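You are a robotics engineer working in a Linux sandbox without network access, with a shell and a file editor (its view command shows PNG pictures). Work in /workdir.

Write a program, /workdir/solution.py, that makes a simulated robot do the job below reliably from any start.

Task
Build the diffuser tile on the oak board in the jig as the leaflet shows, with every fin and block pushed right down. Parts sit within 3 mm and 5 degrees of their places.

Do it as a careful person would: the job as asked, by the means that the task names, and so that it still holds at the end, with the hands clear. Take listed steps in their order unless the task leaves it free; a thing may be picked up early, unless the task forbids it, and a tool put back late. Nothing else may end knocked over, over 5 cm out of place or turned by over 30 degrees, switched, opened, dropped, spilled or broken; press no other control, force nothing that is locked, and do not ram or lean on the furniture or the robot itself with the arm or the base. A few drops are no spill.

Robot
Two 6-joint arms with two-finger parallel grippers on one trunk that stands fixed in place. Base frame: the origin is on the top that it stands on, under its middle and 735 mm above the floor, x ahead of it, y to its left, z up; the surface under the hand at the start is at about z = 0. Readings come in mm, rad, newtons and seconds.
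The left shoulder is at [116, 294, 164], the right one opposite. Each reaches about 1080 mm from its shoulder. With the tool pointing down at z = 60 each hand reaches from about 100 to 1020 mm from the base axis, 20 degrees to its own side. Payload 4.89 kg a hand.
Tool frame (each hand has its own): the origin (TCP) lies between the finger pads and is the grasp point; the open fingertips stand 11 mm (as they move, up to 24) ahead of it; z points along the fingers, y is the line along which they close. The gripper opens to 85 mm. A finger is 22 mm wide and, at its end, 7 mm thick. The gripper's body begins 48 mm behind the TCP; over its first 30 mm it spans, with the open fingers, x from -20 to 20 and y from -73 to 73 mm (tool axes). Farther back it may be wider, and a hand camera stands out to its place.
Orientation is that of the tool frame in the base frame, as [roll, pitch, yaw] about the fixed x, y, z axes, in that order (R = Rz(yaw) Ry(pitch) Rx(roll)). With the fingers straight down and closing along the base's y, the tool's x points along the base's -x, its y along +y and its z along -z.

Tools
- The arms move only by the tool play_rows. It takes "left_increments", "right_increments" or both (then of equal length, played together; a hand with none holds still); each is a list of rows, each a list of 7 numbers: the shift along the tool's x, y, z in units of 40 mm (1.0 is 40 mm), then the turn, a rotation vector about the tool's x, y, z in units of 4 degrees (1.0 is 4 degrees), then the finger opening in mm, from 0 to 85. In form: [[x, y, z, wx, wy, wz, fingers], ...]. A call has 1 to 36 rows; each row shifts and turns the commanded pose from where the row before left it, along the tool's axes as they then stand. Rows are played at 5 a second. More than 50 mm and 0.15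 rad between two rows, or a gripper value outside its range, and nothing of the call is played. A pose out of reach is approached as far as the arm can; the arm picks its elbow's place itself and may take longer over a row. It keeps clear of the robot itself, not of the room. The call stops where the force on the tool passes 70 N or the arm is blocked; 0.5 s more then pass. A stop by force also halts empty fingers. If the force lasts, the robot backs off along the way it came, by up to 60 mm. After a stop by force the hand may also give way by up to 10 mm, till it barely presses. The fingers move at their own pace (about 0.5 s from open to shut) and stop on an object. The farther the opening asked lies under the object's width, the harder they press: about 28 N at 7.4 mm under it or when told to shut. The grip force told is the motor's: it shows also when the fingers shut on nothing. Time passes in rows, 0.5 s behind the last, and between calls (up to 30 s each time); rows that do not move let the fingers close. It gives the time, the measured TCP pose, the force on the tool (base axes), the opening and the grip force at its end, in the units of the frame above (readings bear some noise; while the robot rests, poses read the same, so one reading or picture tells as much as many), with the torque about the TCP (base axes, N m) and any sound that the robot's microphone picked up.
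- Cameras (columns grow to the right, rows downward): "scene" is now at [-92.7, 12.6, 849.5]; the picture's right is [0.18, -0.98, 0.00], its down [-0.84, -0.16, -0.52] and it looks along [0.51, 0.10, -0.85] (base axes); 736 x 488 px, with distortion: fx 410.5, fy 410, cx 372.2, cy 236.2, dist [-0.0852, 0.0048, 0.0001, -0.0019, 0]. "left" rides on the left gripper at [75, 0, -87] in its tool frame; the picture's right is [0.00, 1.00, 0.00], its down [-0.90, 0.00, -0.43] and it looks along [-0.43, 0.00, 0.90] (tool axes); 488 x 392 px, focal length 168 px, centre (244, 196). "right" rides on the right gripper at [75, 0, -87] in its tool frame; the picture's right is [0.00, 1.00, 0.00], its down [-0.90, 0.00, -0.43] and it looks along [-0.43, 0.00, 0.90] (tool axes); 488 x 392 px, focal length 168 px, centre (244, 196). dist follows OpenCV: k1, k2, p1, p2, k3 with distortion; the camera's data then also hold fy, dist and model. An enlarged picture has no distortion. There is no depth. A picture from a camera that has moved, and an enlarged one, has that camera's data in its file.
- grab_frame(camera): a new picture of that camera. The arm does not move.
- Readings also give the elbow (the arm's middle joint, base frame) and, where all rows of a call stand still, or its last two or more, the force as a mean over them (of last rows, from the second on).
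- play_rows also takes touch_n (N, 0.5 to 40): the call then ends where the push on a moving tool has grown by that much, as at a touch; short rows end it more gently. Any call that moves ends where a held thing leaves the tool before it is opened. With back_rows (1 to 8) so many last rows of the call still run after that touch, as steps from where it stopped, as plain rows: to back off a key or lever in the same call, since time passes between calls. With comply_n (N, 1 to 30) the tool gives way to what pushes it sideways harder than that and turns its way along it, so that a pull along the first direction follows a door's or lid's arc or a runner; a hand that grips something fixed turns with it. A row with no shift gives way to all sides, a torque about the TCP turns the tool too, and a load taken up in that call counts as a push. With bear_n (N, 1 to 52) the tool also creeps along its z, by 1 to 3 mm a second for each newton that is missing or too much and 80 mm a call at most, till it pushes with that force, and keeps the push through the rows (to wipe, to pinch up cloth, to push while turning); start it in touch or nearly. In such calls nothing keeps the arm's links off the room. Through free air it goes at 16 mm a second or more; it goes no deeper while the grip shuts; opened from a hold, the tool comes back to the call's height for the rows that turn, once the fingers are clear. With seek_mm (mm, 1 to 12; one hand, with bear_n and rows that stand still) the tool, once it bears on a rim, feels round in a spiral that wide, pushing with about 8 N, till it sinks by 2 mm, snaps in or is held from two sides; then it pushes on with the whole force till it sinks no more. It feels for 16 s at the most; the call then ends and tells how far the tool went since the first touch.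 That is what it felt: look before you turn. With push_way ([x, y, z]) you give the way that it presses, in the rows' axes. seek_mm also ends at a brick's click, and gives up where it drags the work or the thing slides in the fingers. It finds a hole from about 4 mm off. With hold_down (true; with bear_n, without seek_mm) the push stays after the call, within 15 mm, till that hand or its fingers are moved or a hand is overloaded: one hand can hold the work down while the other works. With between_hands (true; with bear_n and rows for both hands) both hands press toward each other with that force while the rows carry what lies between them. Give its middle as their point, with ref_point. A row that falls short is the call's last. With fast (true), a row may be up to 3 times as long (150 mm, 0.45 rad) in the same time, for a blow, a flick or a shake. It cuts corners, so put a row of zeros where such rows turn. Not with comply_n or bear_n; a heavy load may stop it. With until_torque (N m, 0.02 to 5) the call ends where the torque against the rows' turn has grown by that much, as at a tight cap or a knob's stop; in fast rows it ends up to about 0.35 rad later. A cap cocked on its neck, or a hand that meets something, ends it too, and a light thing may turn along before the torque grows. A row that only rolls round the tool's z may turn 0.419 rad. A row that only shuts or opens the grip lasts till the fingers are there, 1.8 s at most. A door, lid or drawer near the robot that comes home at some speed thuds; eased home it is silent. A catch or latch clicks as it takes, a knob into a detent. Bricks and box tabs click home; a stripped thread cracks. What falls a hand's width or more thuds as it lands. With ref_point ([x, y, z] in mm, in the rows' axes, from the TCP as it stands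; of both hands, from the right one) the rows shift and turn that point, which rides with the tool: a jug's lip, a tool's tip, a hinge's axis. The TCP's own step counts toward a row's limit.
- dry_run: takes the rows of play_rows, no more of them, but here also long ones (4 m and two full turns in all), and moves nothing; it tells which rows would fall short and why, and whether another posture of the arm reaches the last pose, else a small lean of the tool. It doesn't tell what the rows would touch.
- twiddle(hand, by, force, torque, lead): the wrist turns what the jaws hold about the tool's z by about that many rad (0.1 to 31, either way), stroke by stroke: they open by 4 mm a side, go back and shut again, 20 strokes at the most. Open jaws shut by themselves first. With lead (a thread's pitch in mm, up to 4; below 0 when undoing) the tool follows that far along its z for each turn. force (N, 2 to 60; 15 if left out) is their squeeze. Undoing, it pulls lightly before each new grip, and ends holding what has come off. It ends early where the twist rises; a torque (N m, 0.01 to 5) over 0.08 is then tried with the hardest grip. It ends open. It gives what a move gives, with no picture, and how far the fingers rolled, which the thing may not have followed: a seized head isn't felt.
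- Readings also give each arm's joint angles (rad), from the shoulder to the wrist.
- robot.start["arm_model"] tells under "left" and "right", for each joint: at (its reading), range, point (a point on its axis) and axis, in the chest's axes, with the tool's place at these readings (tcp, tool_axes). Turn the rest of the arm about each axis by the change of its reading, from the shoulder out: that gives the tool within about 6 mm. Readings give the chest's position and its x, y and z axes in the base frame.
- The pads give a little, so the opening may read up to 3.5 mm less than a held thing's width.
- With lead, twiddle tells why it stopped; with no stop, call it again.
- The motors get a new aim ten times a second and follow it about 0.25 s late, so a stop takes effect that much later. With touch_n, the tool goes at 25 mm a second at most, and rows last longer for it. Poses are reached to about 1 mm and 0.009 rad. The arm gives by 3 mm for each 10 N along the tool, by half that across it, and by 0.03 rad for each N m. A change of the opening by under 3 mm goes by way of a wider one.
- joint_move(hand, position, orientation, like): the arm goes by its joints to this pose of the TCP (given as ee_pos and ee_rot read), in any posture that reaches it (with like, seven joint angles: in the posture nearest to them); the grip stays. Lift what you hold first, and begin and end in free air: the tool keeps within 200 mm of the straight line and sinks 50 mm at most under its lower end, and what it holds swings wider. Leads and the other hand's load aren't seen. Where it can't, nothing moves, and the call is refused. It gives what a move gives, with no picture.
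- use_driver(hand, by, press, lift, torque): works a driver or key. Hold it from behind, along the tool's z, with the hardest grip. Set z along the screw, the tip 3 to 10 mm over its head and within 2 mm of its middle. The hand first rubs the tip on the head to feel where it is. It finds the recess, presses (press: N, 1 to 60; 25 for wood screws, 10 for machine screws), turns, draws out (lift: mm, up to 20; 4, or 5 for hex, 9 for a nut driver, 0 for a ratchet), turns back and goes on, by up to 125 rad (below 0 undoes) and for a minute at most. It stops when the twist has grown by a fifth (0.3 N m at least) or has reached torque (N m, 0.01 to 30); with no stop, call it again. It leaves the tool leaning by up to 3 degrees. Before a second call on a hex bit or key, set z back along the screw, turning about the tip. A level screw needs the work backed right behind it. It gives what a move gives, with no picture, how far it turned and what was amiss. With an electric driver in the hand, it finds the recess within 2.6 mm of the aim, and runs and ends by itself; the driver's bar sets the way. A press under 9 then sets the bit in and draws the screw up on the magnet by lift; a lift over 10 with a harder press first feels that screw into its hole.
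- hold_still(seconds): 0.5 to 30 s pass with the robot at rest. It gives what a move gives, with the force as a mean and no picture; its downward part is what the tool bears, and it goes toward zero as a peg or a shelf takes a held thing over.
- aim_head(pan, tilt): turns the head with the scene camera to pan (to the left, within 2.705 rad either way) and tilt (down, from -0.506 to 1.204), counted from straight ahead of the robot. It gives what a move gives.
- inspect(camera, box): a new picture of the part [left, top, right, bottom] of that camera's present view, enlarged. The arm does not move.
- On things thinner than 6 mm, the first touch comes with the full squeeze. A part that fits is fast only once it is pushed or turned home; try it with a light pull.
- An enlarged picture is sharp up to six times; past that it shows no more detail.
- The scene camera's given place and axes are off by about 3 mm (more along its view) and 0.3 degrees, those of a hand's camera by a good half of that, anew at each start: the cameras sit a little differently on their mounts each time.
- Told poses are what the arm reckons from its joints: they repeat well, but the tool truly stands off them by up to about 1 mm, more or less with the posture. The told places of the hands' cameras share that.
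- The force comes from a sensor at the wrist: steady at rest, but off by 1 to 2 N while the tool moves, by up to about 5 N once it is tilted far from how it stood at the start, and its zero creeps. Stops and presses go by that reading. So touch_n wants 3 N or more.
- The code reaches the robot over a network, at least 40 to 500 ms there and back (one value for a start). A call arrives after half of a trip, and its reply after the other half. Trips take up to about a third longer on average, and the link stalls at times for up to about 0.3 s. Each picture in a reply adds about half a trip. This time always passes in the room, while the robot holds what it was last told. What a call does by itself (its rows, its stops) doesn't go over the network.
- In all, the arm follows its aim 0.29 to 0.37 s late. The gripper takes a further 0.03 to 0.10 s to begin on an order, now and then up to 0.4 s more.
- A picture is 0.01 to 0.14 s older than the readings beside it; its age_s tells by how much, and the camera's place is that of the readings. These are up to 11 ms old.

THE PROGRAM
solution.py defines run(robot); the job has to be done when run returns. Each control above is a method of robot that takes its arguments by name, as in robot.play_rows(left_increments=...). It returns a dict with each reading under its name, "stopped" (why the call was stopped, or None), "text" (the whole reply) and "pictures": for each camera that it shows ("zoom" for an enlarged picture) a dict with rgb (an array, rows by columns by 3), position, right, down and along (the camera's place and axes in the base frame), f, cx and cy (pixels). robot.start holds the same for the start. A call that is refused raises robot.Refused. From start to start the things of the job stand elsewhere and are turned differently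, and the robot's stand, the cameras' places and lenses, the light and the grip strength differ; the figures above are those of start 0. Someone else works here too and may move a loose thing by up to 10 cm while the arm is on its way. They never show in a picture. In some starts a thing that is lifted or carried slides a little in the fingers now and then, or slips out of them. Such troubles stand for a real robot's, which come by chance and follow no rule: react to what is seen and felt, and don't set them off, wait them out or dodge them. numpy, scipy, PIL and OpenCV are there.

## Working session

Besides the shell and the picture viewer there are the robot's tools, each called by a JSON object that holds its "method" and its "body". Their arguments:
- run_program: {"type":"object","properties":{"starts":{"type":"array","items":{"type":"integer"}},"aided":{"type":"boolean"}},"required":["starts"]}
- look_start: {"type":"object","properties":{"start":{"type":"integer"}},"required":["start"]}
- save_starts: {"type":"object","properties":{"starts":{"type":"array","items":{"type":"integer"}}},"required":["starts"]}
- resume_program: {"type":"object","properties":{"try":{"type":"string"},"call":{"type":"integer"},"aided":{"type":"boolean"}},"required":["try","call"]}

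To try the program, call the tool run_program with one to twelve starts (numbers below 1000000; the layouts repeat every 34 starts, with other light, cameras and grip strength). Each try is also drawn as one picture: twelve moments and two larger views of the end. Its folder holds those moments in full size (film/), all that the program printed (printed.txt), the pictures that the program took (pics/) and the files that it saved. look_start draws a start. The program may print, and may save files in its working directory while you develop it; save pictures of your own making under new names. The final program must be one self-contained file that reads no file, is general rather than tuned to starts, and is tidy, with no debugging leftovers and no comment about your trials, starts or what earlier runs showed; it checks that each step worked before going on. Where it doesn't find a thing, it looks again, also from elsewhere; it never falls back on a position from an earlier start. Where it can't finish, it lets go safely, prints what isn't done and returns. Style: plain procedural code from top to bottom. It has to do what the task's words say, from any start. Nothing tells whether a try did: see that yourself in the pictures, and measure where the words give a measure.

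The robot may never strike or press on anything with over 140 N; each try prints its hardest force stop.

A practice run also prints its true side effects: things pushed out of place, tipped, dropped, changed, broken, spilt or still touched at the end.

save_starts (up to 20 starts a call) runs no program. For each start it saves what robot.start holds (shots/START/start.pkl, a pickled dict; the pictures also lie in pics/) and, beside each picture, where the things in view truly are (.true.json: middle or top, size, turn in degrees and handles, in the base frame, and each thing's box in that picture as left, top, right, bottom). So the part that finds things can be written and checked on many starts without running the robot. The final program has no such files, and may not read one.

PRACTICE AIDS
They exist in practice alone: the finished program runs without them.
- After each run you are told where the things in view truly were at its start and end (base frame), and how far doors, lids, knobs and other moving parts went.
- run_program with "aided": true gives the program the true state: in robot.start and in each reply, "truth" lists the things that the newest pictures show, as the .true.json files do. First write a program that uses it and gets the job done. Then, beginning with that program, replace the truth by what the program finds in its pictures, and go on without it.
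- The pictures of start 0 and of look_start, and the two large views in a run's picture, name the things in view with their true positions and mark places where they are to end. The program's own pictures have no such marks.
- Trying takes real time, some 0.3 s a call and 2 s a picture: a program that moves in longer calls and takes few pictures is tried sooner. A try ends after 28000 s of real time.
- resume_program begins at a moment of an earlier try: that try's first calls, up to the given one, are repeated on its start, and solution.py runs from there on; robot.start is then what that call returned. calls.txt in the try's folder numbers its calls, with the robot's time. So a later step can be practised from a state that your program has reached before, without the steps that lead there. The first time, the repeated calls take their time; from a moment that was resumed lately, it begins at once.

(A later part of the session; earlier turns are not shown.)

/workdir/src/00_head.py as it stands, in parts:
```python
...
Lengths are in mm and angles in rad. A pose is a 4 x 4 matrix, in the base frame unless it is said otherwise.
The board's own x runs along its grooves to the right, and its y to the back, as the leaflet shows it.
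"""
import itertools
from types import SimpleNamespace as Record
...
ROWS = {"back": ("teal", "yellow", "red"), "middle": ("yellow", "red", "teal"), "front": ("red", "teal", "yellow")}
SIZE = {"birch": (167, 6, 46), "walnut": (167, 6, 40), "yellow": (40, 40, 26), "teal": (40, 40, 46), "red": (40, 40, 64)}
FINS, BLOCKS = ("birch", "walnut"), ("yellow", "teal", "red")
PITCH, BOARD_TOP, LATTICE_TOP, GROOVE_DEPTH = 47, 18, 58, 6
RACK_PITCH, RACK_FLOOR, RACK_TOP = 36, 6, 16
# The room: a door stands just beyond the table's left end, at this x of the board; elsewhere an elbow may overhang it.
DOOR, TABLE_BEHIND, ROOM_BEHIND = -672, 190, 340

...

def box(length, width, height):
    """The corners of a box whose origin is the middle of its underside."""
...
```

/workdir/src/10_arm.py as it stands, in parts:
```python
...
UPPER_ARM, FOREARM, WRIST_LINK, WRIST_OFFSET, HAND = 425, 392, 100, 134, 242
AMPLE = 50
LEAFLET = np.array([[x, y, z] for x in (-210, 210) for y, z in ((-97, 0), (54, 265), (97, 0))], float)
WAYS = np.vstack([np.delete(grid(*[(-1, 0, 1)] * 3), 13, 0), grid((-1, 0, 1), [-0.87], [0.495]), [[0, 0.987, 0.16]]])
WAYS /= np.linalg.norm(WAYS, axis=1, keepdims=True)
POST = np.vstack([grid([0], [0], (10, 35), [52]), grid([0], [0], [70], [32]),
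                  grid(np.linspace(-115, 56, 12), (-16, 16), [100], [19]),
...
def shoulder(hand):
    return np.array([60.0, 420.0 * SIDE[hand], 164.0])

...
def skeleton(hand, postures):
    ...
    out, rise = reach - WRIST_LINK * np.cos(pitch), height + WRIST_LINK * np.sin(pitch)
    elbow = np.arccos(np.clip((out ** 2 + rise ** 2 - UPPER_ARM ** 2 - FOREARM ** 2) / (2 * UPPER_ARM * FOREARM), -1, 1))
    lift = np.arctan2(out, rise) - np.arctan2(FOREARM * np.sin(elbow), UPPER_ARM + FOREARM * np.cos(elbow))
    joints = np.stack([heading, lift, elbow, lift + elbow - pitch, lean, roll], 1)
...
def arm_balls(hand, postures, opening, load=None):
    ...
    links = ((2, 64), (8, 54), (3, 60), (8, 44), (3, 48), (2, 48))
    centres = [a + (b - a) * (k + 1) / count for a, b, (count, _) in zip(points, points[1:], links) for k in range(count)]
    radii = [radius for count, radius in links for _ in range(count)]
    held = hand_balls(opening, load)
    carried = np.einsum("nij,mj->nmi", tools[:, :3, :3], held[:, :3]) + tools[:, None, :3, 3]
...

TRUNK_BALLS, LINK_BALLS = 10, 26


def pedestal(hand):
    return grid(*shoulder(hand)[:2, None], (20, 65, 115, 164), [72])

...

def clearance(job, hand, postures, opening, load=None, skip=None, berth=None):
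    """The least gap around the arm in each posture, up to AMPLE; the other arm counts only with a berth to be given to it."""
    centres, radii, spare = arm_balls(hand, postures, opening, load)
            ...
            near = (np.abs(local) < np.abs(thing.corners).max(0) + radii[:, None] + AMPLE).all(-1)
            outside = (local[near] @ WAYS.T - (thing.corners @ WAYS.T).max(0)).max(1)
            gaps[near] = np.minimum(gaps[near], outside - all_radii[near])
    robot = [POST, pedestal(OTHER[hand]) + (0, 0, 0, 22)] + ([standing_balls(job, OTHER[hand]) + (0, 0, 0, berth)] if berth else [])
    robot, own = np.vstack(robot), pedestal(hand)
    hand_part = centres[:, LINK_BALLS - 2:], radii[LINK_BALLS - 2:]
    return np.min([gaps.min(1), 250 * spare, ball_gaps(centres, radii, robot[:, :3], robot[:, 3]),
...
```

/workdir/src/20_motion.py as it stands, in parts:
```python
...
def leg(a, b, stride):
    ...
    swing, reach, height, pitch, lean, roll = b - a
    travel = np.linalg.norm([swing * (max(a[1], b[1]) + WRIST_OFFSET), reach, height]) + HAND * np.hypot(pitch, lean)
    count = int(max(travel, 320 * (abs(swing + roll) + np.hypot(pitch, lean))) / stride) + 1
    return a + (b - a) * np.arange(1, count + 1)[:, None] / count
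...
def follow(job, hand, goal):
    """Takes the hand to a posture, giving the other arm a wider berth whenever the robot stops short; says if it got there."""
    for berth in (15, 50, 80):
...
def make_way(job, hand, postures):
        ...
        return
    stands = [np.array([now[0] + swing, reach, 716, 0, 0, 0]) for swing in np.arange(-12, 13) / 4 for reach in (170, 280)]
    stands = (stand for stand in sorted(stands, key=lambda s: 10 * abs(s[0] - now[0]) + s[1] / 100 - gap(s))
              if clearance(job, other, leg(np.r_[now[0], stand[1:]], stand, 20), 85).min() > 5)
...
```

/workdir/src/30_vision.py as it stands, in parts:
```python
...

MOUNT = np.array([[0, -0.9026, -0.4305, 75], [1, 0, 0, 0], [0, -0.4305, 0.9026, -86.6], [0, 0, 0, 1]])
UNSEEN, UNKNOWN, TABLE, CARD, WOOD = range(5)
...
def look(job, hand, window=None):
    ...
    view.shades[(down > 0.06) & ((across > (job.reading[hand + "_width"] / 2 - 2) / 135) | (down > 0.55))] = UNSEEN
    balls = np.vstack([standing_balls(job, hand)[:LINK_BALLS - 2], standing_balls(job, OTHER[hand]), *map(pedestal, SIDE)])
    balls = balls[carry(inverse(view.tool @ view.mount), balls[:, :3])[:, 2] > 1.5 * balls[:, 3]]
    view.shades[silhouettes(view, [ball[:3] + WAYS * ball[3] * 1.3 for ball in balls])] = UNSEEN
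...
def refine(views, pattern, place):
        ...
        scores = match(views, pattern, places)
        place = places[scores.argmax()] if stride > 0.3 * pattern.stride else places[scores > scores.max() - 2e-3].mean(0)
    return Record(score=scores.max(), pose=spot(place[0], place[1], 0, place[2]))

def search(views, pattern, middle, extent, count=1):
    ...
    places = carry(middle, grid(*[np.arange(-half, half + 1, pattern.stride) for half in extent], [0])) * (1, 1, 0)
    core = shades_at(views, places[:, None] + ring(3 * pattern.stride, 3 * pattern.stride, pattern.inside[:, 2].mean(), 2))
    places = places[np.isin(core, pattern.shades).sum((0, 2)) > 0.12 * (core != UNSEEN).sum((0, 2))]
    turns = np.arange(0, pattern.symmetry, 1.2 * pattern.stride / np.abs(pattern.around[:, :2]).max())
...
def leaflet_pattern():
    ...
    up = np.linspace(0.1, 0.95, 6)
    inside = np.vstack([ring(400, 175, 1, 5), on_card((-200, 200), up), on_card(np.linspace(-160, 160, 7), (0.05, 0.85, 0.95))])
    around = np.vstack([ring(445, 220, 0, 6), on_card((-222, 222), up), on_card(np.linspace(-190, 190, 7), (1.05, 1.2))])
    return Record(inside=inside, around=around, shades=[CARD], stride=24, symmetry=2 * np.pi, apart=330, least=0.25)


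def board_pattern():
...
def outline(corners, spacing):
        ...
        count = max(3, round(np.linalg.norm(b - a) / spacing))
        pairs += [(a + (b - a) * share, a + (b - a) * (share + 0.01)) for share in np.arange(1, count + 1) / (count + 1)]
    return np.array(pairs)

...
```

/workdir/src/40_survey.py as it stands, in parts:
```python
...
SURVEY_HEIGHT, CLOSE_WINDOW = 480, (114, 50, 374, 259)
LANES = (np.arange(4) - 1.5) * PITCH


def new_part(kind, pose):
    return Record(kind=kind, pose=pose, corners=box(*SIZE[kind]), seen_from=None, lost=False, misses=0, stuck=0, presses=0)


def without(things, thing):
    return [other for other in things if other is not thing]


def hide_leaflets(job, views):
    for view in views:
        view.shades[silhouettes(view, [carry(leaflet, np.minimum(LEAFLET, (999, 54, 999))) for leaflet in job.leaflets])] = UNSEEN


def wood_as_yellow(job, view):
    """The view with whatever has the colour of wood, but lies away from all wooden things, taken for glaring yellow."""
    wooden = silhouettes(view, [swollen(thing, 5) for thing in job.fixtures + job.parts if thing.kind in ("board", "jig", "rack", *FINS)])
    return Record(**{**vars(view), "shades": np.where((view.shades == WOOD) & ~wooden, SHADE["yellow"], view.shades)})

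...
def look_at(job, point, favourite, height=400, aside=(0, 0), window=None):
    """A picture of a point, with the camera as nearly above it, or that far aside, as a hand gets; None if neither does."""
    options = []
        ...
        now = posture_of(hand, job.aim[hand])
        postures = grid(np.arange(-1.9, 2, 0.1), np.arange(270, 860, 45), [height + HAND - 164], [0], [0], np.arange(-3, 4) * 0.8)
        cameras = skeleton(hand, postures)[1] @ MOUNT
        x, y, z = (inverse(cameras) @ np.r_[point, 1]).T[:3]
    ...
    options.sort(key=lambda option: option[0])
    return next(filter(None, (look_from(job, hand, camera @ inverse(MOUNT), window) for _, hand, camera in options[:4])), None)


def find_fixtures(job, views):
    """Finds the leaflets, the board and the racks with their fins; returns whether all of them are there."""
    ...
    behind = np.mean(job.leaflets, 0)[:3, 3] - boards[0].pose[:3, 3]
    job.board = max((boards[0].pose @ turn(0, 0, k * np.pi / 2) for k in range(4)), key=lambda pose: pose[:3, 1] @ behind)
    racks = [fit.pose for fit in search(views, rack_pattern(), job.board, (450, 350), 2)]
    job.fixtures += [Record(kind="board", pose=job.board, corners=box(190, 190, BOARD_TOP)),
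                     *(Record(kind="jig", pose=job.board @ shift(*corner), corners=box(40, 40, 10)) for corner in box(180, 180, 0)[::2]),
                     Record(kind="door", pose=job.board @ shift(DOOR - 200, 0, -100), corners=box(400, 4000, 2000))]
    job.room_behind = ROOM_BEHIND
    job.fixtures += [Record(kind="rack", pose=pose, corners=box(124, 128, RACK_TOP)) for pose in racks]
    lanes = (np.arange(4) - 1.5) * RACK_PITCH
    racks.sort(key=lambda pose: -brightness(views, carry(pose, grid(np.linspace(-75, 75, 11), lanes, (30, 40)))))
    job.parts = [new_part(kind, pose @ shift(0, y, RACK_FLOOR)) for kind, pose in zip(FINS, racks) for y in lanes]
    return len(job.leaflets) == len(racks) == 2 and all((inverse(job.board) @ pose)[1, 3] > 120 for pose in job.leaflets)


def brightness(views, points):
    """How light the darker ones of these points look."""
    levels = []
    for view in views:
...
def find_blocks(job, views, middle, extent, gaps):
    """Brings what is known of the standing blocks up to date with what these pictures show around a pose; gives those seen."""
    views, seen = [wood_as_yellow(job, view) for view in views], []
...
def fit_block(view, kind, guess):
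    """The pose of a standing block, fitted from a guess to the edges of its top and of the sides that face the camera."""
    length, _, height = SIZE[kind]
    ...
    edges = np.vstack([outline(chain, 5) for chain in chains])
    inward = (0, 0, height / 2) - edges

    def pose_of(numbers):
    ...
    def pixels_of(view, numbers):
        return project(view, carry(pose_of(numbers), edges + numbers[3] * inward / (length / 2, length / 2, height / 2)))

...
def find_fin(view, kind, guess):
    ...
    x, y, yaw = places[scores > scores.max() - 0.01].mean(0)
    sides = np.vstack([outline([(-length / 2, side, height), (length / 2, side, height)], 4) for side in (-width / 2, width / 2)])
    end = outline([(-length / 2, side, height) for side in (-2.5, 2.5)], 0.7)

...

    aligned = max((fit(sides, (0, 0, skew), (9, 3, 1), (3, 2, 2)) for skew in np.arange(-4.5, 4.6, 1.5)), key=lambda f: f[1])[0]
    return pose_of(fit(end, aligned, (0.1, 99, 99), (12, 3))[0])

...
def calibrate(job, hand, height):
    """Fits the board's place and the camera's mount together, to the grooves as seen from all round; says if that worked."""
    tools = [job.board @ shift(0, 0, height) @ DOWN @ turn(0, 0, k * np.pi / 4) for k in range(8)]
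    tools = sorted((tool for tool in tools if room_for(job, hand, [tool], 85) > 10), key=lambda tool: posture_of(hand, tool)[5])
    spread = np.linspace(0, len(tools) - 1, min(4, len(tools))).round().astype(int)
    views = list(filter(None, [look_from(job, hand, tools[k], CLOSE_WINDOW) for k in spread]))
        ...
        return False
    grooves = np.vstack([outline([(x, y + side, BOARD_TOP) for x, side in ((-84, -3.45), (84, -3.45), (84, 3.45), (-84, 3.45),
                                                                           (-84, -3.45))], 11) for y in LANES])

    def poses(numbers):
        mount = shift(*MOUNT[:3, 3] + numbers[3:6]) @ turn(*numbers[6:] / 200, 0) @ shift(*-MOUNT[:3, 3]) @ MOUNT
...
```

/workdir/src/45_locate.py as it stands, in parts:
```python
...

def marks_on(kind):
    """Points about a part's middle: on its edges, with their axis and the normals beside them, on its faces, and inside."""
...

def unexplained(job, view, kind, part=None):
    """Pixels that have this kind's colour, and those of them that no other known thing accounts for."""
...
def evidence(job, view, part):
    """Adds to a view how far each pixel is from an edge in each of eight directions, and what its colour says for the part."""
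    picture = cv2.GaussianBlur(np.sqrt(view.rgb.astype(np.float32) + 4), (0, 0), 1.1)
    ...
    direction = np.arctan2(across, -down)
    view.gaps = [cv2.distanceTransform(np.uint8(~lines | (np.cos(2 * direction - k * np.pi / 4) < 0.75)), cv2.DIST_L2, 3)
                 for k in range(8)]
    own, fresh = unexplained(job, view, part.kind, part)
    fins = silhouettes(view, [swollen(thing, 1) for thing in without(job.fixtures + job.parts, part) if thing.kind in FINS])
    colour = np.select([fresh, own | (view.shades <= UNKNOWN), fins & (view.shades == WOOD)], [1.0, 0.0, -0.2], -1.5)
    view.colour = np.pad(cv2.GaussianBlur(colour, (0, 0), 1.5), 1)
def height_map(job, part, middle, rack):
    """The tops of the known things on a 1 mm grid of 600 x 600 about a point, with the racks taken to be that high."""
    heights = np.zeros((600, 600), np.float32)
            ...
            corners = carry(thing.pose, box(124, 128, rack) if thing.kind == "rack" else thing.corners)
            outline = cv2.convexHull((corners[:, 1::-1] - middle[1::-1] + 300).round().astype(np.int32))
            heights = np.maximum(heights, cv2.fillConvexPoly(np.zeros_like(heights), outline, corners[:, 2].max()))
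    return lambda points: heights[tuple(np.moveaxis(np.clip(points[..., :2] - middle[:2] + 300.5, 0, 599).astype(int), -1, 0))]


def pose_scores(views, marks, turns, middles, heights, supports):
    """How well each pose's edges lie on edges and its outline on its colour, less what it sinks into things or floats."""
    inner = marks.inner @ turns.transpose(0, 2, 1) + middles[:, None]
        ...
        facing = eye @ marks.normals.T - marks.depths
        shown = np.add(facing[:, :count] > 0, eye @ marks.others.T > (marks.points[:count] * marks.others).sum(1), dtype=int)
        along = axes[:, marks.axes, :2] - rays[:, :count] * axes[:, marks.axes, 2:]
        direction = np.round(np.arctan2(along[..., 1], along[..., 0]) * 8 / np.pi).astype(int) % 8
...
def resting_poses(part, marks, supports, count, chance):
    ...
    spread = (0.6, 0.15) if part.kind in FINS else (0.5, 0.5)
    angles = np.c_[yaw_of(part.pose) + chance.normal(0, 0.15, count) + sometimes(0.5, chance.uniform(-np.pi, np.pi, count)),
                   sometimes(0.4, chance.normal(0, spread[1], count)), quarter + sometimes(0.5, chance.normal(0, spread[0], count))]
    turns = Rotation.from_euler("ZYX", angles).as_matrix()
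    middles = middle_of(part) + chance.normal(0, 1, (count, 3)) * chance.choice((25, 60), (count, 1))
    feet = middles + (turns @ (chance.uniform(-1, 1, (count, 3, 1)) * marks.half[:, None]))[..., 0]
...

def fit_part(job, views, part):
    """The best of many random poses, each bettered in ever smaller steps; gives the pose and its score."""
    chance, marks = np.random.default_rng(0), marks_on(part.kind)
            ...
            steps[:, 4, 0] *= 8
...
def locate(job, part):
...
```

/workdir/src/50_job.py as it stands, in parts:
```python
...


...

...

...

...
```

```bash
cd /workdir && rm -rf w/src_038 && cp -r src w/src_038 && cat > w/e1.py <<'EOF'
import sys; sys.path.insert(0,'/workdir/w')
from ed import *
f='00_head.py'
rep(f,'''as the leaflet shows it.
"""''','''as the leaflet shows it.
A thing has a kind, a pose (the middle of its underside) and corners. The job record holds all that is known so far.
"""''')
rep(f,'''SIZE = {"birch": (167, 6, 46), "walnut": (167, 6, 40), "yellow": (40, 40, 26), "teal": (40, 40, 46), "red": (40, 40, 64)}''',
'''SIZE = {"birch": (167, 6, 46), "walnut": (167, 6, 40),
        "yellow": (40, 40, 26), "teal": (40, 40, 46), "red": (40, 40, 64)}''')
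rep(f,'''RACK_PITCH, RACK_FLOOR, RACK_TOP = 36, 6, 16
''','''RACK_PITCH, RACK_FLOOR, RACK_TOP = 36, 6, 16
LANES, RACK_LANES = (np.arange(4) - 1.5) * PITCH, (np.arange(4) - 1.5) * RACK_PITCH
''')
rep(f,'''def box(length, width, height):''','''def without(things, thing):
    return [other for other in things if other is not thing]


def box(length, width, height):''')

f='10_arm.py'
rep(f,'''AMPLE = 50
''','''AMPLE, SHOULDER_HEIGHT = 50, 164
TRUNK_BALLS, LINK_BALLS = 10, 26
''')
rep(f,'''TRUNK_BALLS, LINK_BALLS = 10, 26


def pedestal''','''def pedestal''')
rep(f,'''WAYS = np.vstack''','''# Directions along which the outer bounds of convex things are taken; the last ones are square to a leaflet's slopes.
WAYS = np.vstack''')
rep(f,'''POST = np.vstack''','''# Balls (x, y, z, radius) that fill the post of the robot's head.
POST = np.vstack''')
rep(f,'''420.0 * SIDE[hand], 164.0])''','''420.0 * SIDE[hand], SHOULDER_HEIGHT])''')
rep(f,'''(20, 65, 115, 164), [72])''','''(20, 65, 115, SHOULDER_HEIGHT), [72])''')
rep(f,'''    elbow = np.arccos(np.clip((out ** 2 + rise ** 2 - UPPER_ARM ** 2 - FOREARM ** 2) / (2 * UPPER_ARM * FOREARM), -1, 1))
''','''    stretch = (out ** 2 + rise ** 2 - UPPER_ARM ** 2 - FOREARM ** 2) / (2 * UPPER_ARM * FOREARM)
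    elbow = np.arccos(np.clip(stretch, -1, 1))
''')
rep(f,'''    centres = [a + (b - a) * (k + 1) / count for a, b, (count, _) in zip(points, points[1:], links) for k in range(count)]
''','''    centres = [a + (b - a) * (k + 1) / count
               for a, b, (count, _) in zip(points, points[1:], links) for k in range(count)]
''')
rep(f,'''"""The least gap around the arm in each posture, up to AMPLE; the other arm counts only with a berth to be given to it."""''',
'''"""The least gap around the arm in each posture, up to AMPLE; the other arm counts only if it is given a berth."""''')
rep(f,'''    robot = [POST, pedestal(OTHER[hand]) + (0, 0, 0, 22)] + ([standing_balls(job, OTHER[hand]) + (0, 0, 0, berth)] if berth else [])
    robot, own = np.vstack(robot), pedestal(hand)
''','''    robot, own = np.vstack([POST, pedestal(OTHER[hand]) + (0, 0, 0, 22)]), pedestal(hand)
    if berth:
        robot = np.vstack([robot, standing_balls(job, OTHER[hand]) + (0, 0, 0, berth)])
''')

f='20_motion.py'
rep(f,'''    travel = np.linalg.norm([swing''','''    length = np.linalg.norm([swing''')
rep(f,'''int(max(travel, 320''','''int(max(length, 320''')
rep(f,'''"""Takes the hand to a posture, giving the other arm a wider berth whenever the robot stops short; says if it got there."""''',
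'''"""Takes the hand to a posture, wider round the other arm whenever the robot stops short; says if it got there."""''')
rep(f,'''    stands = [np.array([now[0] + swing, reach, 716, 0, 0, 0]) for swing in np.arange(-12, 13) / 4 for reach in (170, 280)]
''','''    stands = grid(now[0] + np.arange(-12, 13) / 4, (170, 280), [716], [0], [0], [0])
''')

f='30_vision.py'
rep(f,'''MOUNT = np.array''','''# A hand camera's pose in the tool's frame, before it is calibrated.
MOUNT = np.array''')
rep(f,'''    balls = np.vstack([standing_balls(job, hand)[:LINK_BALLS - 2], standing_balls(job, OTHER[hand]), *map(pedestal, SIDE)])
''','''    own_arm = standing_balls(job, hand)[:LINK_BALLS - 2]
    balls = np.vstack([own_arm, standing_balls(job, OTHER[hand]), *map(pedestal, SIDE)])
''')
rep(f,'''        place = places[scores.argmax()] if stride > 0.3 * pattern.stride else places[scores > scores.max() - 2e-3].mean(0)
''','''        coarse = stride > 0.3 * pattern.stride
        place = places[scores.argmax()] if coarse else places[scores > scores.max() - 2e-3].mean(0)
''')
rep(f,'''    core = shades_at(views, places[:, None] + ring(3 * pattern.stride, 3 * pattern.stride, pattern.inside[:, 2].mean(), 2))
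''','''    probes = ring(3 * pattern.stride, 3 * pattern.stride, pattern.inside[:, 2].mean(), 2)
    core = shades_at(views, places[:, None] + probes)
''')
rep(f,'''    inside = np.vstack([ring(400, 175, 1, 5), on_card((-200, 200), up), on_card(np.linspace(-160, 160, 7), (0.05, 0.85, 0.95))])
    around = np.vstack([ring(445, 220, 0, 6), on_card((-222, 222), up), on_card(np.linspace(-190, 190, 7), (1.05, 1.2))])
''','''    inside = np.vstack([ring(400, 175, 1, 5), on_card((-200, 200), up),
                        on_card(np.linspace(-160, 160, 7), (0.05, 0.85, 0.95))])
    around = np.vstack([ring(445, 220, 0, 6), on_card((-222, 222), up),
                        on_card(np.linspace(-190, 190, 7), (1.05, 1.2))])
''')
rep(f,'''    lanes = (np.arange(4) - 1.5) * RACK_PITCH
    inside = np.vstack([grid((-78, -60, -40, 0, 40, 60, 78), lanes, [36]), grid((-45, 0, 45), (-36, 0, 36), [RACK_FLOOR])])
    around = np.vstack([grid((-75, 75), (-72, -36, 0, 36, 72), (25, 42)), grid((-92, 92), lanes, [36]),
''','''    inside = np.vstack([grid((-78, -60, -40, 0, 40, 60, 78), RACK_LANES, [36]),
                        grid((-45, 0, 45), (-36, 0, 36), [RACK_FLOOR])])
    around = np.vstack([grid((-75, 75), (-72, -36, 0, 36, 72), (25, 42)), grid((-92, 92), RACK_LANES, [36]),
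''')
rep(f,'''        pairs += [(a + (b - a) * share, a + (b - a) * (share + 0.01)) for share in np.arange(1, count + 1) / (count + 1)]
''','''        shares = np.arange(1, count + 1) / (count + 1)
        pairs += [(a + (b - a) * share, a + (b - a) * (share + 0.01)) for share in shares]
''')

f='40_survey.py'
rep(f,'''LANES = (np.arange(4) - 1.5) * PITCH
''','')
rep(f,'''    return Record(kind=kind, pose=pose, corners=box(*SIZE[kind]), seen_from=None, lost=False, misses=0, stuck=0, presses=0)


def without(things, thing):
    return [other for other in things if other is not thing]
''','''    """A lost part has to be located anew; the counts tell how often it was not seen, out of reach, or pressed."""
    return Record(kind=kind, pose=pose, corners=box(*SIZE[kind]), seen_from=None, lost=False,
                  misses=0, stuck=0, presses=0)
''')
rep(f,'''    for view in views:
        view.shades[silhouettes(view, [carry(leaflet, np.minimum(LEAFLET, (999, 54, 999))) for leaflet in job.leaflets])] = UNSEEN
''','''    fronts = [carry(leaflet, np.minimum(LEAFLET, (np.inf, 54, np.inf))) for leaflet in job.leaflets]
    for view in views:
        view.shades[silhouettes(view, fronts)] = UNSEEN
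''')
rep(f,'''    wooden = silhouettes(view, [swollen(thing, 5) for thing in job.fixtures + job.parts if thing.kind in ("board", "jig", "rack", *FINS)])
''','''    things = [thing for thing in job.fixtures + job.parts if thing.kind in ("board", "jig", "rack", *FINS)]
    wooden = silhouettes(view, [swollen(thing, 5) for thing in things])
''')
rep(f,'''"""A picture of a point, with the camera as nearly above it, or that far aside, as a hand gets; None if neither does."""''',
'''"""A picture of a point, with the camera as nearly above it, or that far aside, as a hand gets; or None."""''')
rep(f,'''        postures = grid(np.arange(-1.9, 2, 0.1), np.arange(270, 860, 45), [height + HAND - 164], [0], [0], np.arange(-3, 4) * 0.8)
''','''        postures = grid(np.arange(-1.9, 2, 0.1), np.arange(270, 860, 45), [height + HAND - SHOULDER_HEIGHT],
                        [0], [0], np.arange(-3, 4) * 0.8)
''')
rep(f,'''    return next(filter(None, (look_from(job, hand, camera @ inverse(MOUNT), window) for _, hand, camera in options[:4])), None)
''','''    for _, hand, camera in options[:4]:
        view = look_from(job, hand, camera @ inverse(MOUNT), window)
        if view:
            return view
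    return None
''')
cut(f,'''    job.board = max((boards[0]''','''def brightness''','''    job.board = max((boards[0].pose @ turn(0, 0, k * np.pi / 2) for k in range(4)),
                    key=lambda pose: pose[:3, 1] @ behind)
    job.room_behind = ROOM_BEHIND
    racks = [fit.pose for fit in search(views, rack_pattern(), job.board, (450, 350), 2)]
    job.fixtures += [Record(kind="board", pose=job.board, corners=box(190, 190, BOARD_TOP)),
                     Record(kind="door", pose=job.board @ shift(DOOR - 200, 0, -100), corners=box(400, 4000, 2000))]
    job.fixtures += [Record(kind="jig", pose=job.board @ shift(*corner), corners=box(40, 40, 10))
                     for corner in grid((-90, 90), (-90, 90), [0])]
    job.fixtures += [Record(kind="rack", pose=pose, corners=box(124, 128, RACK_TOP)) for pose in racks]
    racks.sort(key=lambda pose: -brightness(views, carry(pose, grid(np.linspace(-75, 75, 11), RACK_LANES, (30, 40)))))
    job.parts = [new_part(kind, pose @ shift(0, y, RACK_FLOOR)) for kind, pose in zip(FINS, racks) for y in RACK_LANES]
    leaflets_behind = all((inverse(job.board) @ pose)[1, 3] > 120 for pose in job.leaflets)
    return len(job.leaflets) == len(racks) == 2 and leaflets_behind


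''')
rep(f,'''"""Brings what is known of the standing blocks up to date with what these pictures show around a pose; gives those seen."""''',
'''"""Brings the standing blocks up to date with what these pictures show around a pose; gives those seen."""''')
rep(f,'''"""The pose of a standing block, fitted from a guess to the edges of its top and of the sides that face the camera."""''',
'''"""The pose of a standing block, fitted from a guess to the edges of its top and of the sides in view."""''')
rep(f,'''    inward = (0, 0, height / 2) - edges
''','''    inward = ((0, 0, height / 2) - edges) / (length / 2, length / 2, height / 2)
''')
rep(f,'''edges + numbers[3] * inward / (length / 2, length / 2, height / 2)))''','''edges + numbers[3] * inward))''')
rep(f,'''    sides = np.vstack([outline([(-length / 2, side, height), (length / 2, side, height)], 4) for side in (-width / 2, width / 2)])
''','''    sides = np.vstack([outline(grid((-length / 2, length / 2), [y], [height]), 4) for y in (-width / 2, width / 2)])
''')
rep(f,'''    aligned = max((fit(sides, (0, 0, skew), (9, 3, 1), (3, 2, 2)) for skew in np.arange(-4.5, 4.6, 1.5)), key=lambda f: f[1])[0]
''','''    fits = [fit(sides, (0, 0, skew), (9, 3, 1), (3, 2, 2)) for skew in np.arange(-4.5, 4.6, 1.5)]
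    aligned, _ = max(fits, key=lambda found: found[1])
''')
rep(f,'''"""Fits the board's place and the camera's mount together, to the grooves as seen from all round; says if that worked."""''',
'''"""Fits the board's place and the camera's mount to the grooves as seen from all round; says if that worked."""''')
rep(f,'''    tools = sorted((tool for tool in tools if room_for(job, hand, [tool], 85) > 10), key=lambda tool: posture_of(hand, tool)[5])
''','''    tools = [tool for tool in tools if room_for(job, hand, [tool], 85) > 10]
    tools.sort(key=lambda tool: posture_of(hand, tool)[5])
''')
cut(f,'''    grooves = np.vstack([outline([(x, y + side''','''    def poses(numbers)''','''    rim = grid((-84, 84), (-3.45, 3.45), [BOARD_TOP])[[0, 2, 3, 1, 0]]
    grooves = np.vstack([outline(rim + (0, y, 0), 11) for y in LANES])

''')

f='45_locate.py'
cut(f,'def marks_on(kind):','def unexplained','''def block_marks(half):
    """Points on a block's edges, with their axis and the normals beside them; on its faces, with normal and area."""
    edges, faces, unit = [], [], np.eye(3)
    for (a, b, c), s, t in itertools.product(((0, 1, 2), (1, 2, 0), (2, 0, 1)), (-1, 1), (-1, 1)):
        corner = s * unit[b] + t * unit[c]
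        edges += [(half * (share * unit[a] + corner), a, s * unit[b], t * unit[c]) for share in (-0.6, 0, 0.6)]
        faces += [(half * (side * unit[a] + 0.7 * corner), side * unit[a], half[b] * half[c]) for side in (-1, 1)]
    return edges, faces, grid(*np.outer(half - 3, (-1, 0, 1)))


def fin_marks(half, up):
    """The same for a fin whose slots open toward up."""
    edges, faces, unit = [], [], np.eye(3)
    for side in (unit[1], -unit[1]):
        plain, slotted = side * half - up * half, side * half + up * half
        edges += [(plain + x * unit[0], 0, side, -up) for x in (-76, -52, -20, 20, 52, 76)]
        edges += [(slotted + x * unit[0], 0, side, up) for x in (-78, -56, -38, 0, 38, 56, 78)]
        for way in (unit[0], -unit[0]):
            wall = slotted + way * SLOT_WIDTH / 2 - up * SLOT_DEPTH / 2
            edges += [((side + way + share * up) * half, 2, side, way) for share in (-0.7, -0.25, 0.25, 0.7)]
            edges += [(wall + x * unit[0], 2, side, side) for x in LANES]
        faces += [((side + share * up) * half + x * unit[0], side, half[0] * half[2] / 2.5)
                  for x in (-79, -47, 0, 47, 79) for share in (-0.75, 0.75)]
    faces += [(way * half + x * unit[0], way, half[0] * half[1]) for x in (-79, -47, 47, 79) for way in (up, -up)]
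    return edges, faces, grid((-77, -55, -39, -8, 8, 39, 55, 77), (-2, 2), (-13, 13))


def marks_on(kind):
    """Points about a part's middle by which it is told: on its edges, just outside them, on its faces, and inside."""
    half, up = np.array(SIZE[kind]) / 2, np.array([0, 0, 1 if kind == "birch" else -1])
    edges, faces, inner = block_marks(half) if kind in BLOCKS else fin_marks(half, up)
    points, axes, normals, others = (np.array(column) for column in zip(*edges))
    spots, facing, areas = (np.array(column) for column in zip(*faces))
    all_normals = np.vstack([normals, facing])
    return Record(points=np.vstack([points, points + 3 * (normals + others), spots]), axes=axes, others=others,
                  normals=all_normals, depths=(np.vstack([points, spots]) * all_normals).sum(1),
                  areas=areas / (4 * np.prod(np.sort(half)[1:])), inner=inner, half=half)


''')
rep(f,'''"""Adds to a view how far each pixel is from an edge in each of eight directions, and what its colour says for the part."""''',
'''"""Adds to a view how far each pixel is from an edge in each of eight directions, and what its colour says."""''')
rep(f,'''    view.gaps = [cv2.distanceTransform(np.uint8(~lines | (np.cos(2 * direction - k * np.pi / 4) < 0.75)), cv2.DIST_L2, 3)
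                 for k in range(8)]
''','''    blanks = [~lines | (np.cos(2 * direction - k * np.pi / 4) < 0.75) for k in range(8)]
    view.gaps = [cv2.distanceTransform(np.uint8(blank), cv2.DIST_L2, 3) for blank in blanks]
''')
rep(f,'''    fins = silhouettes(view, [swollen(thing, 1) for thing in without(job.fixtures + job.parts, part) if thing.kind in FINS])
''','''    others = without(job.fixtures + job.parts, part)
    fins = silhouettes(view, [swollen(thing, 1) for thing in others if thing.kind in FINS])
''')
rep(f,'''            outline = cv2.convexHull((corners[:, 1::-1] - middle[1::-1] + 300).round().astype(np.int32))
            heights = np.maximum(heights, cv2.fillConvexPoly(np.zeros_like(heights), outline, corners[:, 2].max()))
    return lambda points: heights[tuple(np.moveaxis(np.clip(points[..., :2] - middle[:2] + 300.5, 0, 599).astype(int), -1, 0))]
''','''            hull = cv2.convexHull((corners[:, 1::-1] - middle[1::-1] + 300).round().astype(np.int32))
            heights = np.maximum(heights, cv2.fillConvexPoly(np.zeros_like(heights), hull, corners[:, 2].max()))

    def under(points):
        cells = np.clip(points[..., :2] - middle[:2] + 300.5, 0, 599).astype(int)
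        return heights[cells[..., 0], cells[..., 1]]

    return under
''')
rep(f,'''"""The tops of the known things on a 1 mm grid of 600 x 600 about a point, with the racks taken to be that high."""''',
'''"""A function that gives the top of the known things under points near middle, with racks taken to be that high."""''')
rep(f,'''"""How well each pose's edges lie on edges and its outline on its colour, less what it sinks into things or floats."""''',
'''"""How well each pose's edges and colour fit the views, less what it sinks into things or floats."""''')
rep(f,'''        shown = np.add(facing[:, :count] > 0, eye @ marks.others.T > (marks.points[:count] * marks.others).sum(1), dtype=int)
''','''        facing_too = eye @ marks.others.T - (marks.points[:count] * marks.others).sum(1)
        shown = np.add(facing[:, :count] > 0, facing_too > 0, dtype=int)
''')
cut(f,'''    angles = np.c_[yaw_of(part.pose)''','''    middles = middle_of(part) + chance''','''    yaw = yaw_of(part.pose) + chance.normal(0, 0.15, count) + sometimes(0.5, chance.uniform(-np.pi, np.pi, count))
    pitch = sometimes(0.4, chance.normal(0, spread[1], count))
    roll = quarter + sometimes(0.5, chance.normal(0, spread[0], count))
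    turns = Rotation.from_euler("ZYX", np.c_[yaw, pitch, roll]).as_matrix()
''')
rep(f,'''            view.nearness = np.array([np.pad((each - cv2.blur(each, (41, 41)) - 0.1) * (view.shades != UNSEEN), 1) for each in near])
''','''            near = [(each - cv2.blur(each, (41, 41)) - 0.1) * (view.shades != UNSEEN) for each in near]
            view.nearness = np.array([np.pad(each, 1) for each in near])
''')
rep(f,'''            steps[:, 0], spins[:, :5] = 0, np.vstack([(0, 0, 0), np.eye(3) * np.pi / (2 - (part.kind in FINS)), (0, 0, 0)])
            steps[:, 4, 0] *= 8
            new_turns = turns[:, None] @ Rotation.from_rotvec(spins.reshape(-1, 3)).as_matrix().reshape(keep, tries, 3, 3)
''','''            # The first tries keep the pose, flip it about each axis, and slide it far along its length.
            steps[:, 0], spins[:, :5] = 0, np.vstack([(0, 0, 0), flip * np.eye(3), (0, 0, 0)])
            steps[:, 4, 0] *= 8
            spun = Rotation.from_rotvec(spins.reshape(-1, 3)).as_matrix()
            new_turns = turns[:, None] @ spun.reshape(keep, tries, 3, 3)
''')
rep(f,'''    chance, marks = np.random.default_rng(0), marks_on(part.kind)
''','''    chance, marks, flip = np.random.default_rng(0), marks_on(part.kind), np.pi if part.kind in FINS else np.pi / 2
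''')
rep(f,'''        views = [look_at(job, point, job.builders[0], 170 + 50 * attempt, 80 * np.array([np.cos(a), np.sin(a)]), WIDE_WINDOW)
                 for a in bearings]
''','''        views = [look_at(job, point, job.builders[0], 170 + 50 * attempt, aside, WIDE_WINDOW)
                 for aside in 80 * np.c_[np.cos(bearings), np.sin(bearings)]]
''')

f='50_job.py'
rep(f,'''SKEWS = np.radians([0, 8, -8, 16, -16, 24, -24])
''','''SKEWS = np.radians([0, 8, -8, 16, -16, 24, -24])
# The gap that the fingers must have around a part, by how often no grasp was found for it.
LEAST_GAPS = (1, 0, 0, 0, -1, -2, -2)
MOST_STUCK = len(LEAST_GAPS) - 1
''')
rep(f,'''part.stuck < 6''','''part.stuck < MOST_STUCK''',2)
rep(f,'''        alike = [flip @ turn(0, 0, k * np.pi / 2) for flip in (np.eye(4), shift(0, 0, size[2]) @ turn(np.pi, 0, 0)) for k in range(4)]
''','''        flips = np.eye(4), shift(0, 0, size[2]) @ turn(np.pi, 0, 0)
        alike = [flip @ turn(0, 0, k * np.pi / 2) for flip in flips for k in range(4)]
''')
cut(f,'def grasp_plans(','def room_around','''def grasps_of(hand, part, tips, varied):
    """All grasps of a part, with what their awkwardness costs; varied ones may be slanting or off its middle."""
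    pitches, skews, offsets = [0], [0], [0]
    if varied and part.kind in FINS:
        pitches, offsets = PITCHES[:5], np.array([0, 1, -1]) * (56 if tips is UPRIGHT else PITCH)
    elif varied and tips is UPRIGHT:
        pitches, skews = PITCHES, SKEWS
    for (frame, size, lie), pitch, skew, offset in itertools.product(stances(part, tips), pitches, skews, offsets):
        grip = grip_on(size, pitch, offset)
        tool = shift(*frame[:3, 3]) @ turn(0, 0, skew) @ shift(*-frame[:3, 3]) @ frame @ grip
        if tool[2, 2] < -0.3 and abs(tool[2, 1]) < 0.82:
            cost = (60 * max(abs(pitch), np.arccos(min(-tool[2, 2], 1))) + 200 * abs(skew)
                    + 60 * (bool(offset) != (size[2] < 10)) + 250 * abs(pitch) * (part.kind in FINS))
            yield Record(hand=hand, part=part, size=size, grip=grip, pose=inverse(grip) @ lie, tool=tool, cost=cost,
                         spares=(30, 22) if any(skews) else (22, 14 if size[1] < 10 else 10),
                         to_pass=lies_flat(part) and offset and not pitch)


def grasp_plans(job, hand, part, tips=UPRIGHT, varied=False):
    """The grasps of a part for which the hand has room, the cheapest first."""
    plans = sorted(grasps_of(hand, part, tips, varied), key=lambda plan: plan.size[1])
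    roll = posture_of(hand, job.aim[hand])[5]
    for width, group in itertools.groupby(plans, key=lambda plan: plan.size[1]):
        group = list(group)
        postures = np.array([posture_of(hand, backed(plan.tool, rise))
                             for plan in group for rise in (0, HOVER / 2, HOVER)])
        openings = np.minimum(width + np.array(group[0].spares), 85)
        gaps = [clearance(job, hand, postures, opening, skip=part).reshape(-1, 3) for opening in openings]
        for plan, posture, wide, narrow in zip(group, postures[::3], *gaps):
            plan.opening, gap = (openings[0], wide) if wide.min() > 3 else (openings[1], narrow)
            plan.gap, plan.headroom = gap.min(), gap[2]
            plan.failures = sum(1 + (tool[:3, 0] @ plan.tool[:3, 0] > 0.9) for failed, tool in job.failures
                                if failed == hand and np.abs(tool - plan.tool).max() < 8)
            plan.cost += (0.1 * distance(plan.tool, job.aim[hand]) + 6 * abs(posture[5] - roll) + 60 * plan.failures
                          + 15 * (wide.min() <= 3) - 3 * min(plan.gap, 8) - min(plan.headroom, 25))
    plans = [plan for plan in plans if plan.gap > LEAST_GAPS[part.stuck] and plan.headroom > 1 and plan.failures < 3]
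    return sorted(plans, key=lambda plan: plan.cost)


def onward_plans(job, part, pose):
    """The grasps with which the work would go on if a part rested in this pose."""
    before, part.pose = part.pose, pose
    if pose[2, 2] > 0.9:
        plans = [plan for hand in job.builders for plan in grasp_plans(job, hand, part)]
    else:
        tips = ON_ITS_SIDE if part.kind in FINS else UPRIGHT
        plans = [plan for hand in SIDE for plan in grasp_plans(job, hand, part, tips, True)]
    part.pose = before
    return plans


''')
rep(f,'''    rooms = [(carry(inverse(thing.pose), points) @ WAYS.T - (thing.corners @ WAYS.T).max(0)).max(-1) for thing in things]
    return np.min([*rooms, (np.linalg.norm(points[..., None, :] - feet[:, :3], axis=-1) - feet[:, 3]).min(-1) - 30], 0)
''','''    to_feet = (np.linalg.norm(points[..., None, :] - feet[:, :3], axis=-1) - feet[:, 3]).min(-1) - 30
    return np.min([to_feet, *(beyond(thing, carry(inverse(thing.pose), points)) for thing in things)], 0)
''')
rep('10_arm.py','''            outside = (local[near] @ WAYS.T - (thing.corners @ WAYS.T).max(0)).max(1)
            gaps[near] = np.minimum(gaps[near], outside - all_radii[near])
''','''            gaps[near] = np.minimum(gaps[near], beyond(thing, local[near]) - all_radii[near])
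''')
rep('10_arm.py','''def clearance(''','''def beyond(thing, points):
    """How far points, given in a thing's own frame, lie outside it."""
    return (points @ WAYS.T - (thing.corners @ WAYS.T).max(0)).max(-1)


def clearance(''')
rep(f,'''    room = room_around(without(job.fixtures + job.parts, part), places + (0, 0, 10)).clip(max=80 if part.kind in BLOCKS else 110)
''','''    room = room_around(without(job.fixtures + job.parts, part), places + (0, 0, 10))
    room = room.clip(max=80 if part.kind in BLOCKS else 110)
''')
rep(f,'''            if any(plan.headroom > 25 and (plan.to_pass or plan.size[2] > 10) for plan in onward_plans(job, part, tool @ hold.pose)):
''','''            onward = onward_plans(job, part, tool @ hold.pose)
            if any(plan.headroom > 25 and (plan.to_pass or plan.size[2] > 10) for plan in onward):
''')
rep(f,'''    plans = [plan for part in filter(stands_well, parts) for hand in job.builders for plan in grasp_plans(job, hand, part)]
''','''    plans = [plan for part in filter(stands_well, parts) for hand in job.builders
             for plan in grasp_plans(job, hand, part)]
''')
rep(f,'''"""Passes a fin that is held across its width to the other hand, which takes it by its top and stands it on the table."""''',
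'''"""Passes a fin held across its width to the other hand, which takes it by its top and stands it on the table."""''')
rep(f,'''"""Ways to slide a part toward more room with the fingertips on its top, the best first; a fin on edge only goes lengthwise."""''',
'''"""Ways to slide a part toward more room by its top, the best first; a fin on edge only goes lengthwise."""''')
rep(f,'''            moves.append((rooms[-1].clip(max=30).mean() + 30 * bool(onward_plans(job, part, shift(*move) @ part.pose)), move))
''','''            freed = bool(onward_plans(job, part, shift(*move) @ part.pose))
            moves.append((rooms[-1].clip(max=30).mean() + 30 * freed, move))
''')
rep(f,'''    plan = next((plan for other in nearest if distance(other.pose, part.pose) < 90 for plan in drag_plans(job, other)), None)
''','''    nearest = [other for other in nearest if distance(other.pose, part.pose) < 90]
    plan = next((plan for other in nearest for plan in drag_plans(job, other)), None)
''')
rep(f,'''"""Takes hold of the walnut fin under the fingertips, eases it off the birch fin that it rides on, and tries further along."""''',
'''"""Takes hold of a walnut fin, eases it off the birch fin that it rides on, and tries it further along."""''')
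rep(f,'''"""The poses of the tool that holds the step's part in its seat, the handiest first; those without room are left out."""''',
'''"""The poses in which the hand has room to hold the step's part in its seat, the handiest first."""''')
rep(f,'''"""Sets the held block into its cell as deep as the fingers may go, and lets go of it unless it has caught on the rim."""''',
'''"""Sets the held block into its cell as deep as the fingers may go, and lets go unless it has caught on the rim."""''')
rep(f,'''"""Presses ever harder on a part, and works a fin loose that rides on something; gives how far it still stands proud."""''',
'''"""Presses ever harder on a part, working loose a fin that rides on something; gives how far it stands proud."""''')
rep(f,'''"""Whether a part that fell or was let go may stand in the step's seat, and wants pressing rather than taking out."""''',
'''"""Whether a part that fell or was let go may stand in the step's seat, and wants pressing, not taking out."""''')
rep(f,'''"""Takes a part to its seat or to a better place; one that stands is first looked at. Gives the part once it is seated."""''',
'''"""Takes a part to its seat or to a better place, after a look at one that stands; gives it once it is seated."""''')
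rep(f,'''    steps = [Record(kind="birch", name=f"birch fin {k + 1}", seat=shift(0, -y, BOARD_TOP - GROOVE_DEPTH)) for k, y in enumerate(LANES)]
    steps += [Record(kind="walnut", name=f"walnut fin {k + 1}", seat=spot(x, 0, BOARD_TOP, np.pi / 2)) for k, x in enumerate(LANES)]
''','''    """The parts in the leaflet's order, each with its seat in the board's frame."""
    steps = [Record(kind="birch", name=f"birch fin {k + 1}", seat=shift(0, -y, BOARD_TOP - GROOVE_DEPTH))
             for k, y in enumerate(LANES)]
    steps += [Record(kind="walnut", name=f"walnut fin {k + 1}", seat=spot(x, 0, BOARD_TOP, np.pi / 2))
              for k, x in enumerate(LANES)]
''')
rep(f,'''"""The hand that gets to most of the work, and the other one too if there is a fin or a seat that only it gets to."""''',
'''"""The hand that gets to most of the work, and the other one too if only it gets to some fin or seat."""''')
rep(f,'''    return [second, first] if (seats[second] > seats[first]).any() or (parts[second] > parts[first])[fins].any() else [first]
''','''    needed = (seats[second] > seats[first]).any() or (parts[second] > parts[first])[fins].any()
    return [second, first] if needed else [first]
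''')
EOF
python w/e1.py && awk 'length>120{print FILENAME": "FNR": "$0}' src/*.py; python w/unused.py; cat w/off.py w/build.sh
```

```text
unused func run
import sys,pickle,glob,time
src=''.join(open(f).read() for f in sorted(glob.glob('/workdir/src/*.py')))
exec(compile(src,'src','exec'))
sys.path.insert(0,'/workdir/w')
from sheet import sheet
np.set_printoptions(precision=1,suppress=True,linewidth=170)
COL=np.array([[0,0,0],[90,90,90],[160,90,40],[255,255,255],[60,130,190],[0,255,255],[160,200,0],[0,0,255],[255,0,255]],np.uint8)
class Fake:
    def grab_frame(s,camera): return {'pictures':{camera:s.p}}
    def inspect(s,camera,box): return {'pictures':{'zoom':s.p}}
def newjob():
    return Record(robot=Fake(),tints={h:[] for h in SIDE},mount={h:MOUNT for h in SIDE},opening={h:85 for h in SIDE},load={h:None for h in SIDE},fixtures=[],parts=[],aim={},failures=[],searches=0,boards={},room_behind=TABLE_BEHIND)
def view_of(job,p):
    job.robot.p=p; job.reading=p['r']; job.aim={h:tool_pose(p['r'],h) for h in SIDE}
    return look(job,p['hand'],None if p['f']<170 else (0,0,1,1))
def draw(im,v,pts,c):
    for u in project(v,pts): 
        if abs(u).max()<5000: cv2.circle(im,(int(u[0]*8),int(u[1]*8)),8,c,-1,cv2.LINE_AA,3)
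def truths(P):
    T={}
    for p in P:
        for t in p.get('truth') or []: T[(t['name'],*np.round(np.array(t['centre'])/8))]=t
    return list(T.values())
def load_run(run):
    P=pickle.load(open(glob.glob(f'/workdir/runs/{run}*/pics.pkl')[0],'rb'))
    for p in P: p['rgb']=cv2.imdecode(p['rgb'],1)[:,:,::-1].copy()
    return P
def view2(p):
    job=newjob(); job.mount[p['hand']]=p['mount']; job.tints[p['hand']]=[p['tint']]*9
    return view_of(job,p)
cd /workdir; cat src/*.py > solution.py; if [ "$1" = dev ]; then cat w/dev.py >> solution.py; fi; python3 -c "import solution" && wc -l solution.py
```

```bash
cd /workdir && cat > w/eq.py <<'EOF'
import sys,glob,pickle,zlib,numpy as np,time
def ns(d):
    g={}; exec(open('/workdir/w/off.py').read().replace('/workdir/src/',d),g); return g
A,B=ns('/workdir/w/src_038/'),ns('/workdir/src/')
def same(a,b,what):
    ok=np.shape(a)==np.shape(b) and np.allclose(a,b,atol=1e-6)
    print('ok ' if ok else 'DIFF',what, '' if ok else (a,b))
for run in sys.argv[1:]:
    S,F=pickle.load(open(f'/workdir/runs/{run}/states.pkl','rb')); P=A['load_run'](run)
    views=pickle.loads(zlib.decompress(S['views']))
    # survey
    out=[]
    for g in (A,B):
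        job=g['newjob'](); V=[g['view2'](p) for p in P[:len(views)]]
        g['find_fixtures'](job,V); g['hide_leaflets'](job,V); g['find_blocks'](job,V,job.board,(780,480),(4,7))
        out.append((np.array([p.pose for p in job.parts]),np.array(sorted([t.pose.ravel().round(4).tolist() for t in job.fixtures]))))
    same(out[0][0],out[1][0],'parts'); same(out[0][1],out[1][1],'fixtures')
    for f in F[:2]:
        out=[]
        for g in (A,B):
            job=pickle.loads(f['state']); job.views=views; part=job.parts[f['index']]
            for p in job.parts: p.stuck=getattr(p,'stuck',0)
            V=[g['view2'](P[k]) for k in f['pics']]; g['hide_leaflets'](job,V)
            pose,score=g['fit_part'](job,V,part); part.pose=pose; part.pose=g['levelled'](part)
            plans=[p for h in g['SIDE'] for t in ('UPRIGHT','ON_ITS_SIDE') for p in g['grasp_plans'](job,h,part,g[t],True)]
            c=g['choose_grasp'](job,[part]); d=list(g['itertools'].islice(g['drag_plans'](job,part),3))
            out.append((pose,np.array([np.r_[p.tool.ravel(),p.cost,p.opening] for p in plans]),c.rest if c and c.rest is not None else 0,np.array([p.move for p in d])))
        for k,w in enumerate(('fit '+part.kind,'plans','rest','drag')): same(out[0][k],out[1][k],w)
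    # close looks
    n=0
    for p in P:
        if p['window'] and p['window'][0]==114 and n<60:
            n+=1
    for k in [k for k in S if k!='views'][::6]:
        job=pickle.loads(S[k]); 
        for h in job.boards:
            if job.load[h]:
                part=job.load[h].part; pic=[p for p in P if p['n']<k][-1]
                if part.kind in A['FINS']: r=[g['find_fin'](g['view2'](pic),part.kind,job.load[h].tool@job.load[h].pose) for g in (A,B)]
                else: r=[g['fit_block'](g['view2'](pic),part.kind,part.pose) for g in (A,B)]
                same(r[0] if r[0] is not None else 0,r[1] if r[1] is not None else 0,'close '+part.kind)
EOF
ls -d runs/03[1-5]* | tr '\n' ' '; time python w/eq.py 038_start6019 031_start5008
```

```text
runs/031_start215 runs/031_start5008 runs/031_start5010 runs/031_start5029 runs/031_start5051 runs/031_start5065 runs/031_start5068 runs/031_start5073 runs/031_start5081 runs/031_start5093 runs/032_start5003 runs/032_start5011 runs/032_start5014 runs/032_start5019 runs/032_start5023 runs/032_start5062 runs/032_start5095 runs/033_start5014 runs/034_start5014 runs/035_start5095 ok  parts 
ok  fixtures 
ok  fit birch 
ok  plans 
ok  rest 
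ok  drag 
ok  fit birch 
ok  plans 
ok  rest 
ok  drag 
ok  close birch Traceback (most recent call last):
  File "/workdir/w/eq.py", line 15, in <module>
    g['find_fixtures'](job,V); g['hide_leaflets'](job,V); g['find_blocks'](job,V,job.board,(780,480),(4,7))
                                                                                 ^^^^^^^^^
AttributeError: 'types.SimpleNamespace' object has no attribute 'board'. Did you mean: 'boards'?

real	0m58.049s
user	1m17.672s
sys	0m2.008s
```

```bash
cd /workdir && cat > w/t56.py <<'EOF'
exec(open('/workdir/w/off.py').read())
import zlib
run=sys.argv[1]
S,F=pickle.load(open(f'/workdir/runs/{run}/states.pkl','rb')); P=load_run(run)
views=pickle.loads(zlib.decompress(S['views']))
print(len(views),[ (p['n'],p['window'],round(p['f']),p['tint'].round(2).tolist()) for p in P[:len(views)+1]])
V=[view2(p) for p in P[:len(views)]]
table = shift(520, 0, 0), (680, 850)
pat=board_pattern(); pat.least=0.3
print([(f.score,f.pose[:2,3]) for f in search(V,pat,*table,2)])
pat=leaflet_pattern(); pat.least=0.1
print([(f.score,f.pose[:2,3]) for f in search(V,pat,*table,4)])
EOF
python w/t56.py 031_start5008; head -c 600 runs/031_start5008/log.txt
```

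```text
11 [(4, None, 168, [1.05, 1.0, 0.9]), (6, None, 168, [1.05, 1.0, 0.9]), (8, None, 168, [1.05, 1.0, 0.9]), (10, None, 168, [1.05, 1.0, 0.9]), (12, None, 168, [1.14, 1.0, 0.86]), (14, None, 168, [1.13, 1.0, 0.86]), (16, None, 168, [1.13, 1.0, 0.86]), (18, None, 168, [1.14, 1.0, 0.86]), (23, None, 168, [1.14, 1.0, 0.86]), (26, None, 168, [1.14, 1.0, 0.86]), (29, None, 168, [1.13, 1.0, 0.86]), (32, (114, 50, 374, 259), 314, [1.05, 1.0, 0.9])]
[(np.float64(0.6879340277777778), array([ 470.5, -173.8])), (np.float64(0.5268711419753086), array([461. , 433.6]))]
[(np.float64(0.5040594638868424), array([800. ,  64.4])), (np.float64(0.44520347409404015), array([  98. , -776.8])), (np.float64(0.41608350709454306), array([ 593.6, -625.2])), (np.float64(0.40544492010640737), array([261.2, 136.4]))]
[ 29   65.3] survey board (470.0,-171.5,0.0,0.0) leaf ['(804.8,64.4,0.0,179.4)', '(252.8,114.8,0.0,-170.9)'] b(257.6,-189.8,6.0,161.2) w(742.0,-213.2,6.0,89.9) y(60.8,-288.5,0.0,36.6) y(483.5,38.4,0.0,28.6) y(438.5,32.2,0.0,1.9) t(929.9,-136.7,0.0,-22.3) t(726.3,-351.5,0.0,104.1) t(847.3,-196.5,0.0,-7.6) r(85.1,-193.1,0.0,53.3) r(792.8,-86.8,0.0,56.3) r(930.5,-225.8,0.0,34.4)
[ 41  110.6] push tips -0.4 at 12
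[ 42  111.9] calibrate left True board (469.8,-174.9,-0.2,0.0) mount [ 72.2   0.6 -85.4]
[ 55  145.8] push tips 0.2 at 12
[ 56  147.1] calibrate right True board (470.0,-174.8,-0.1,-0.1) 
```

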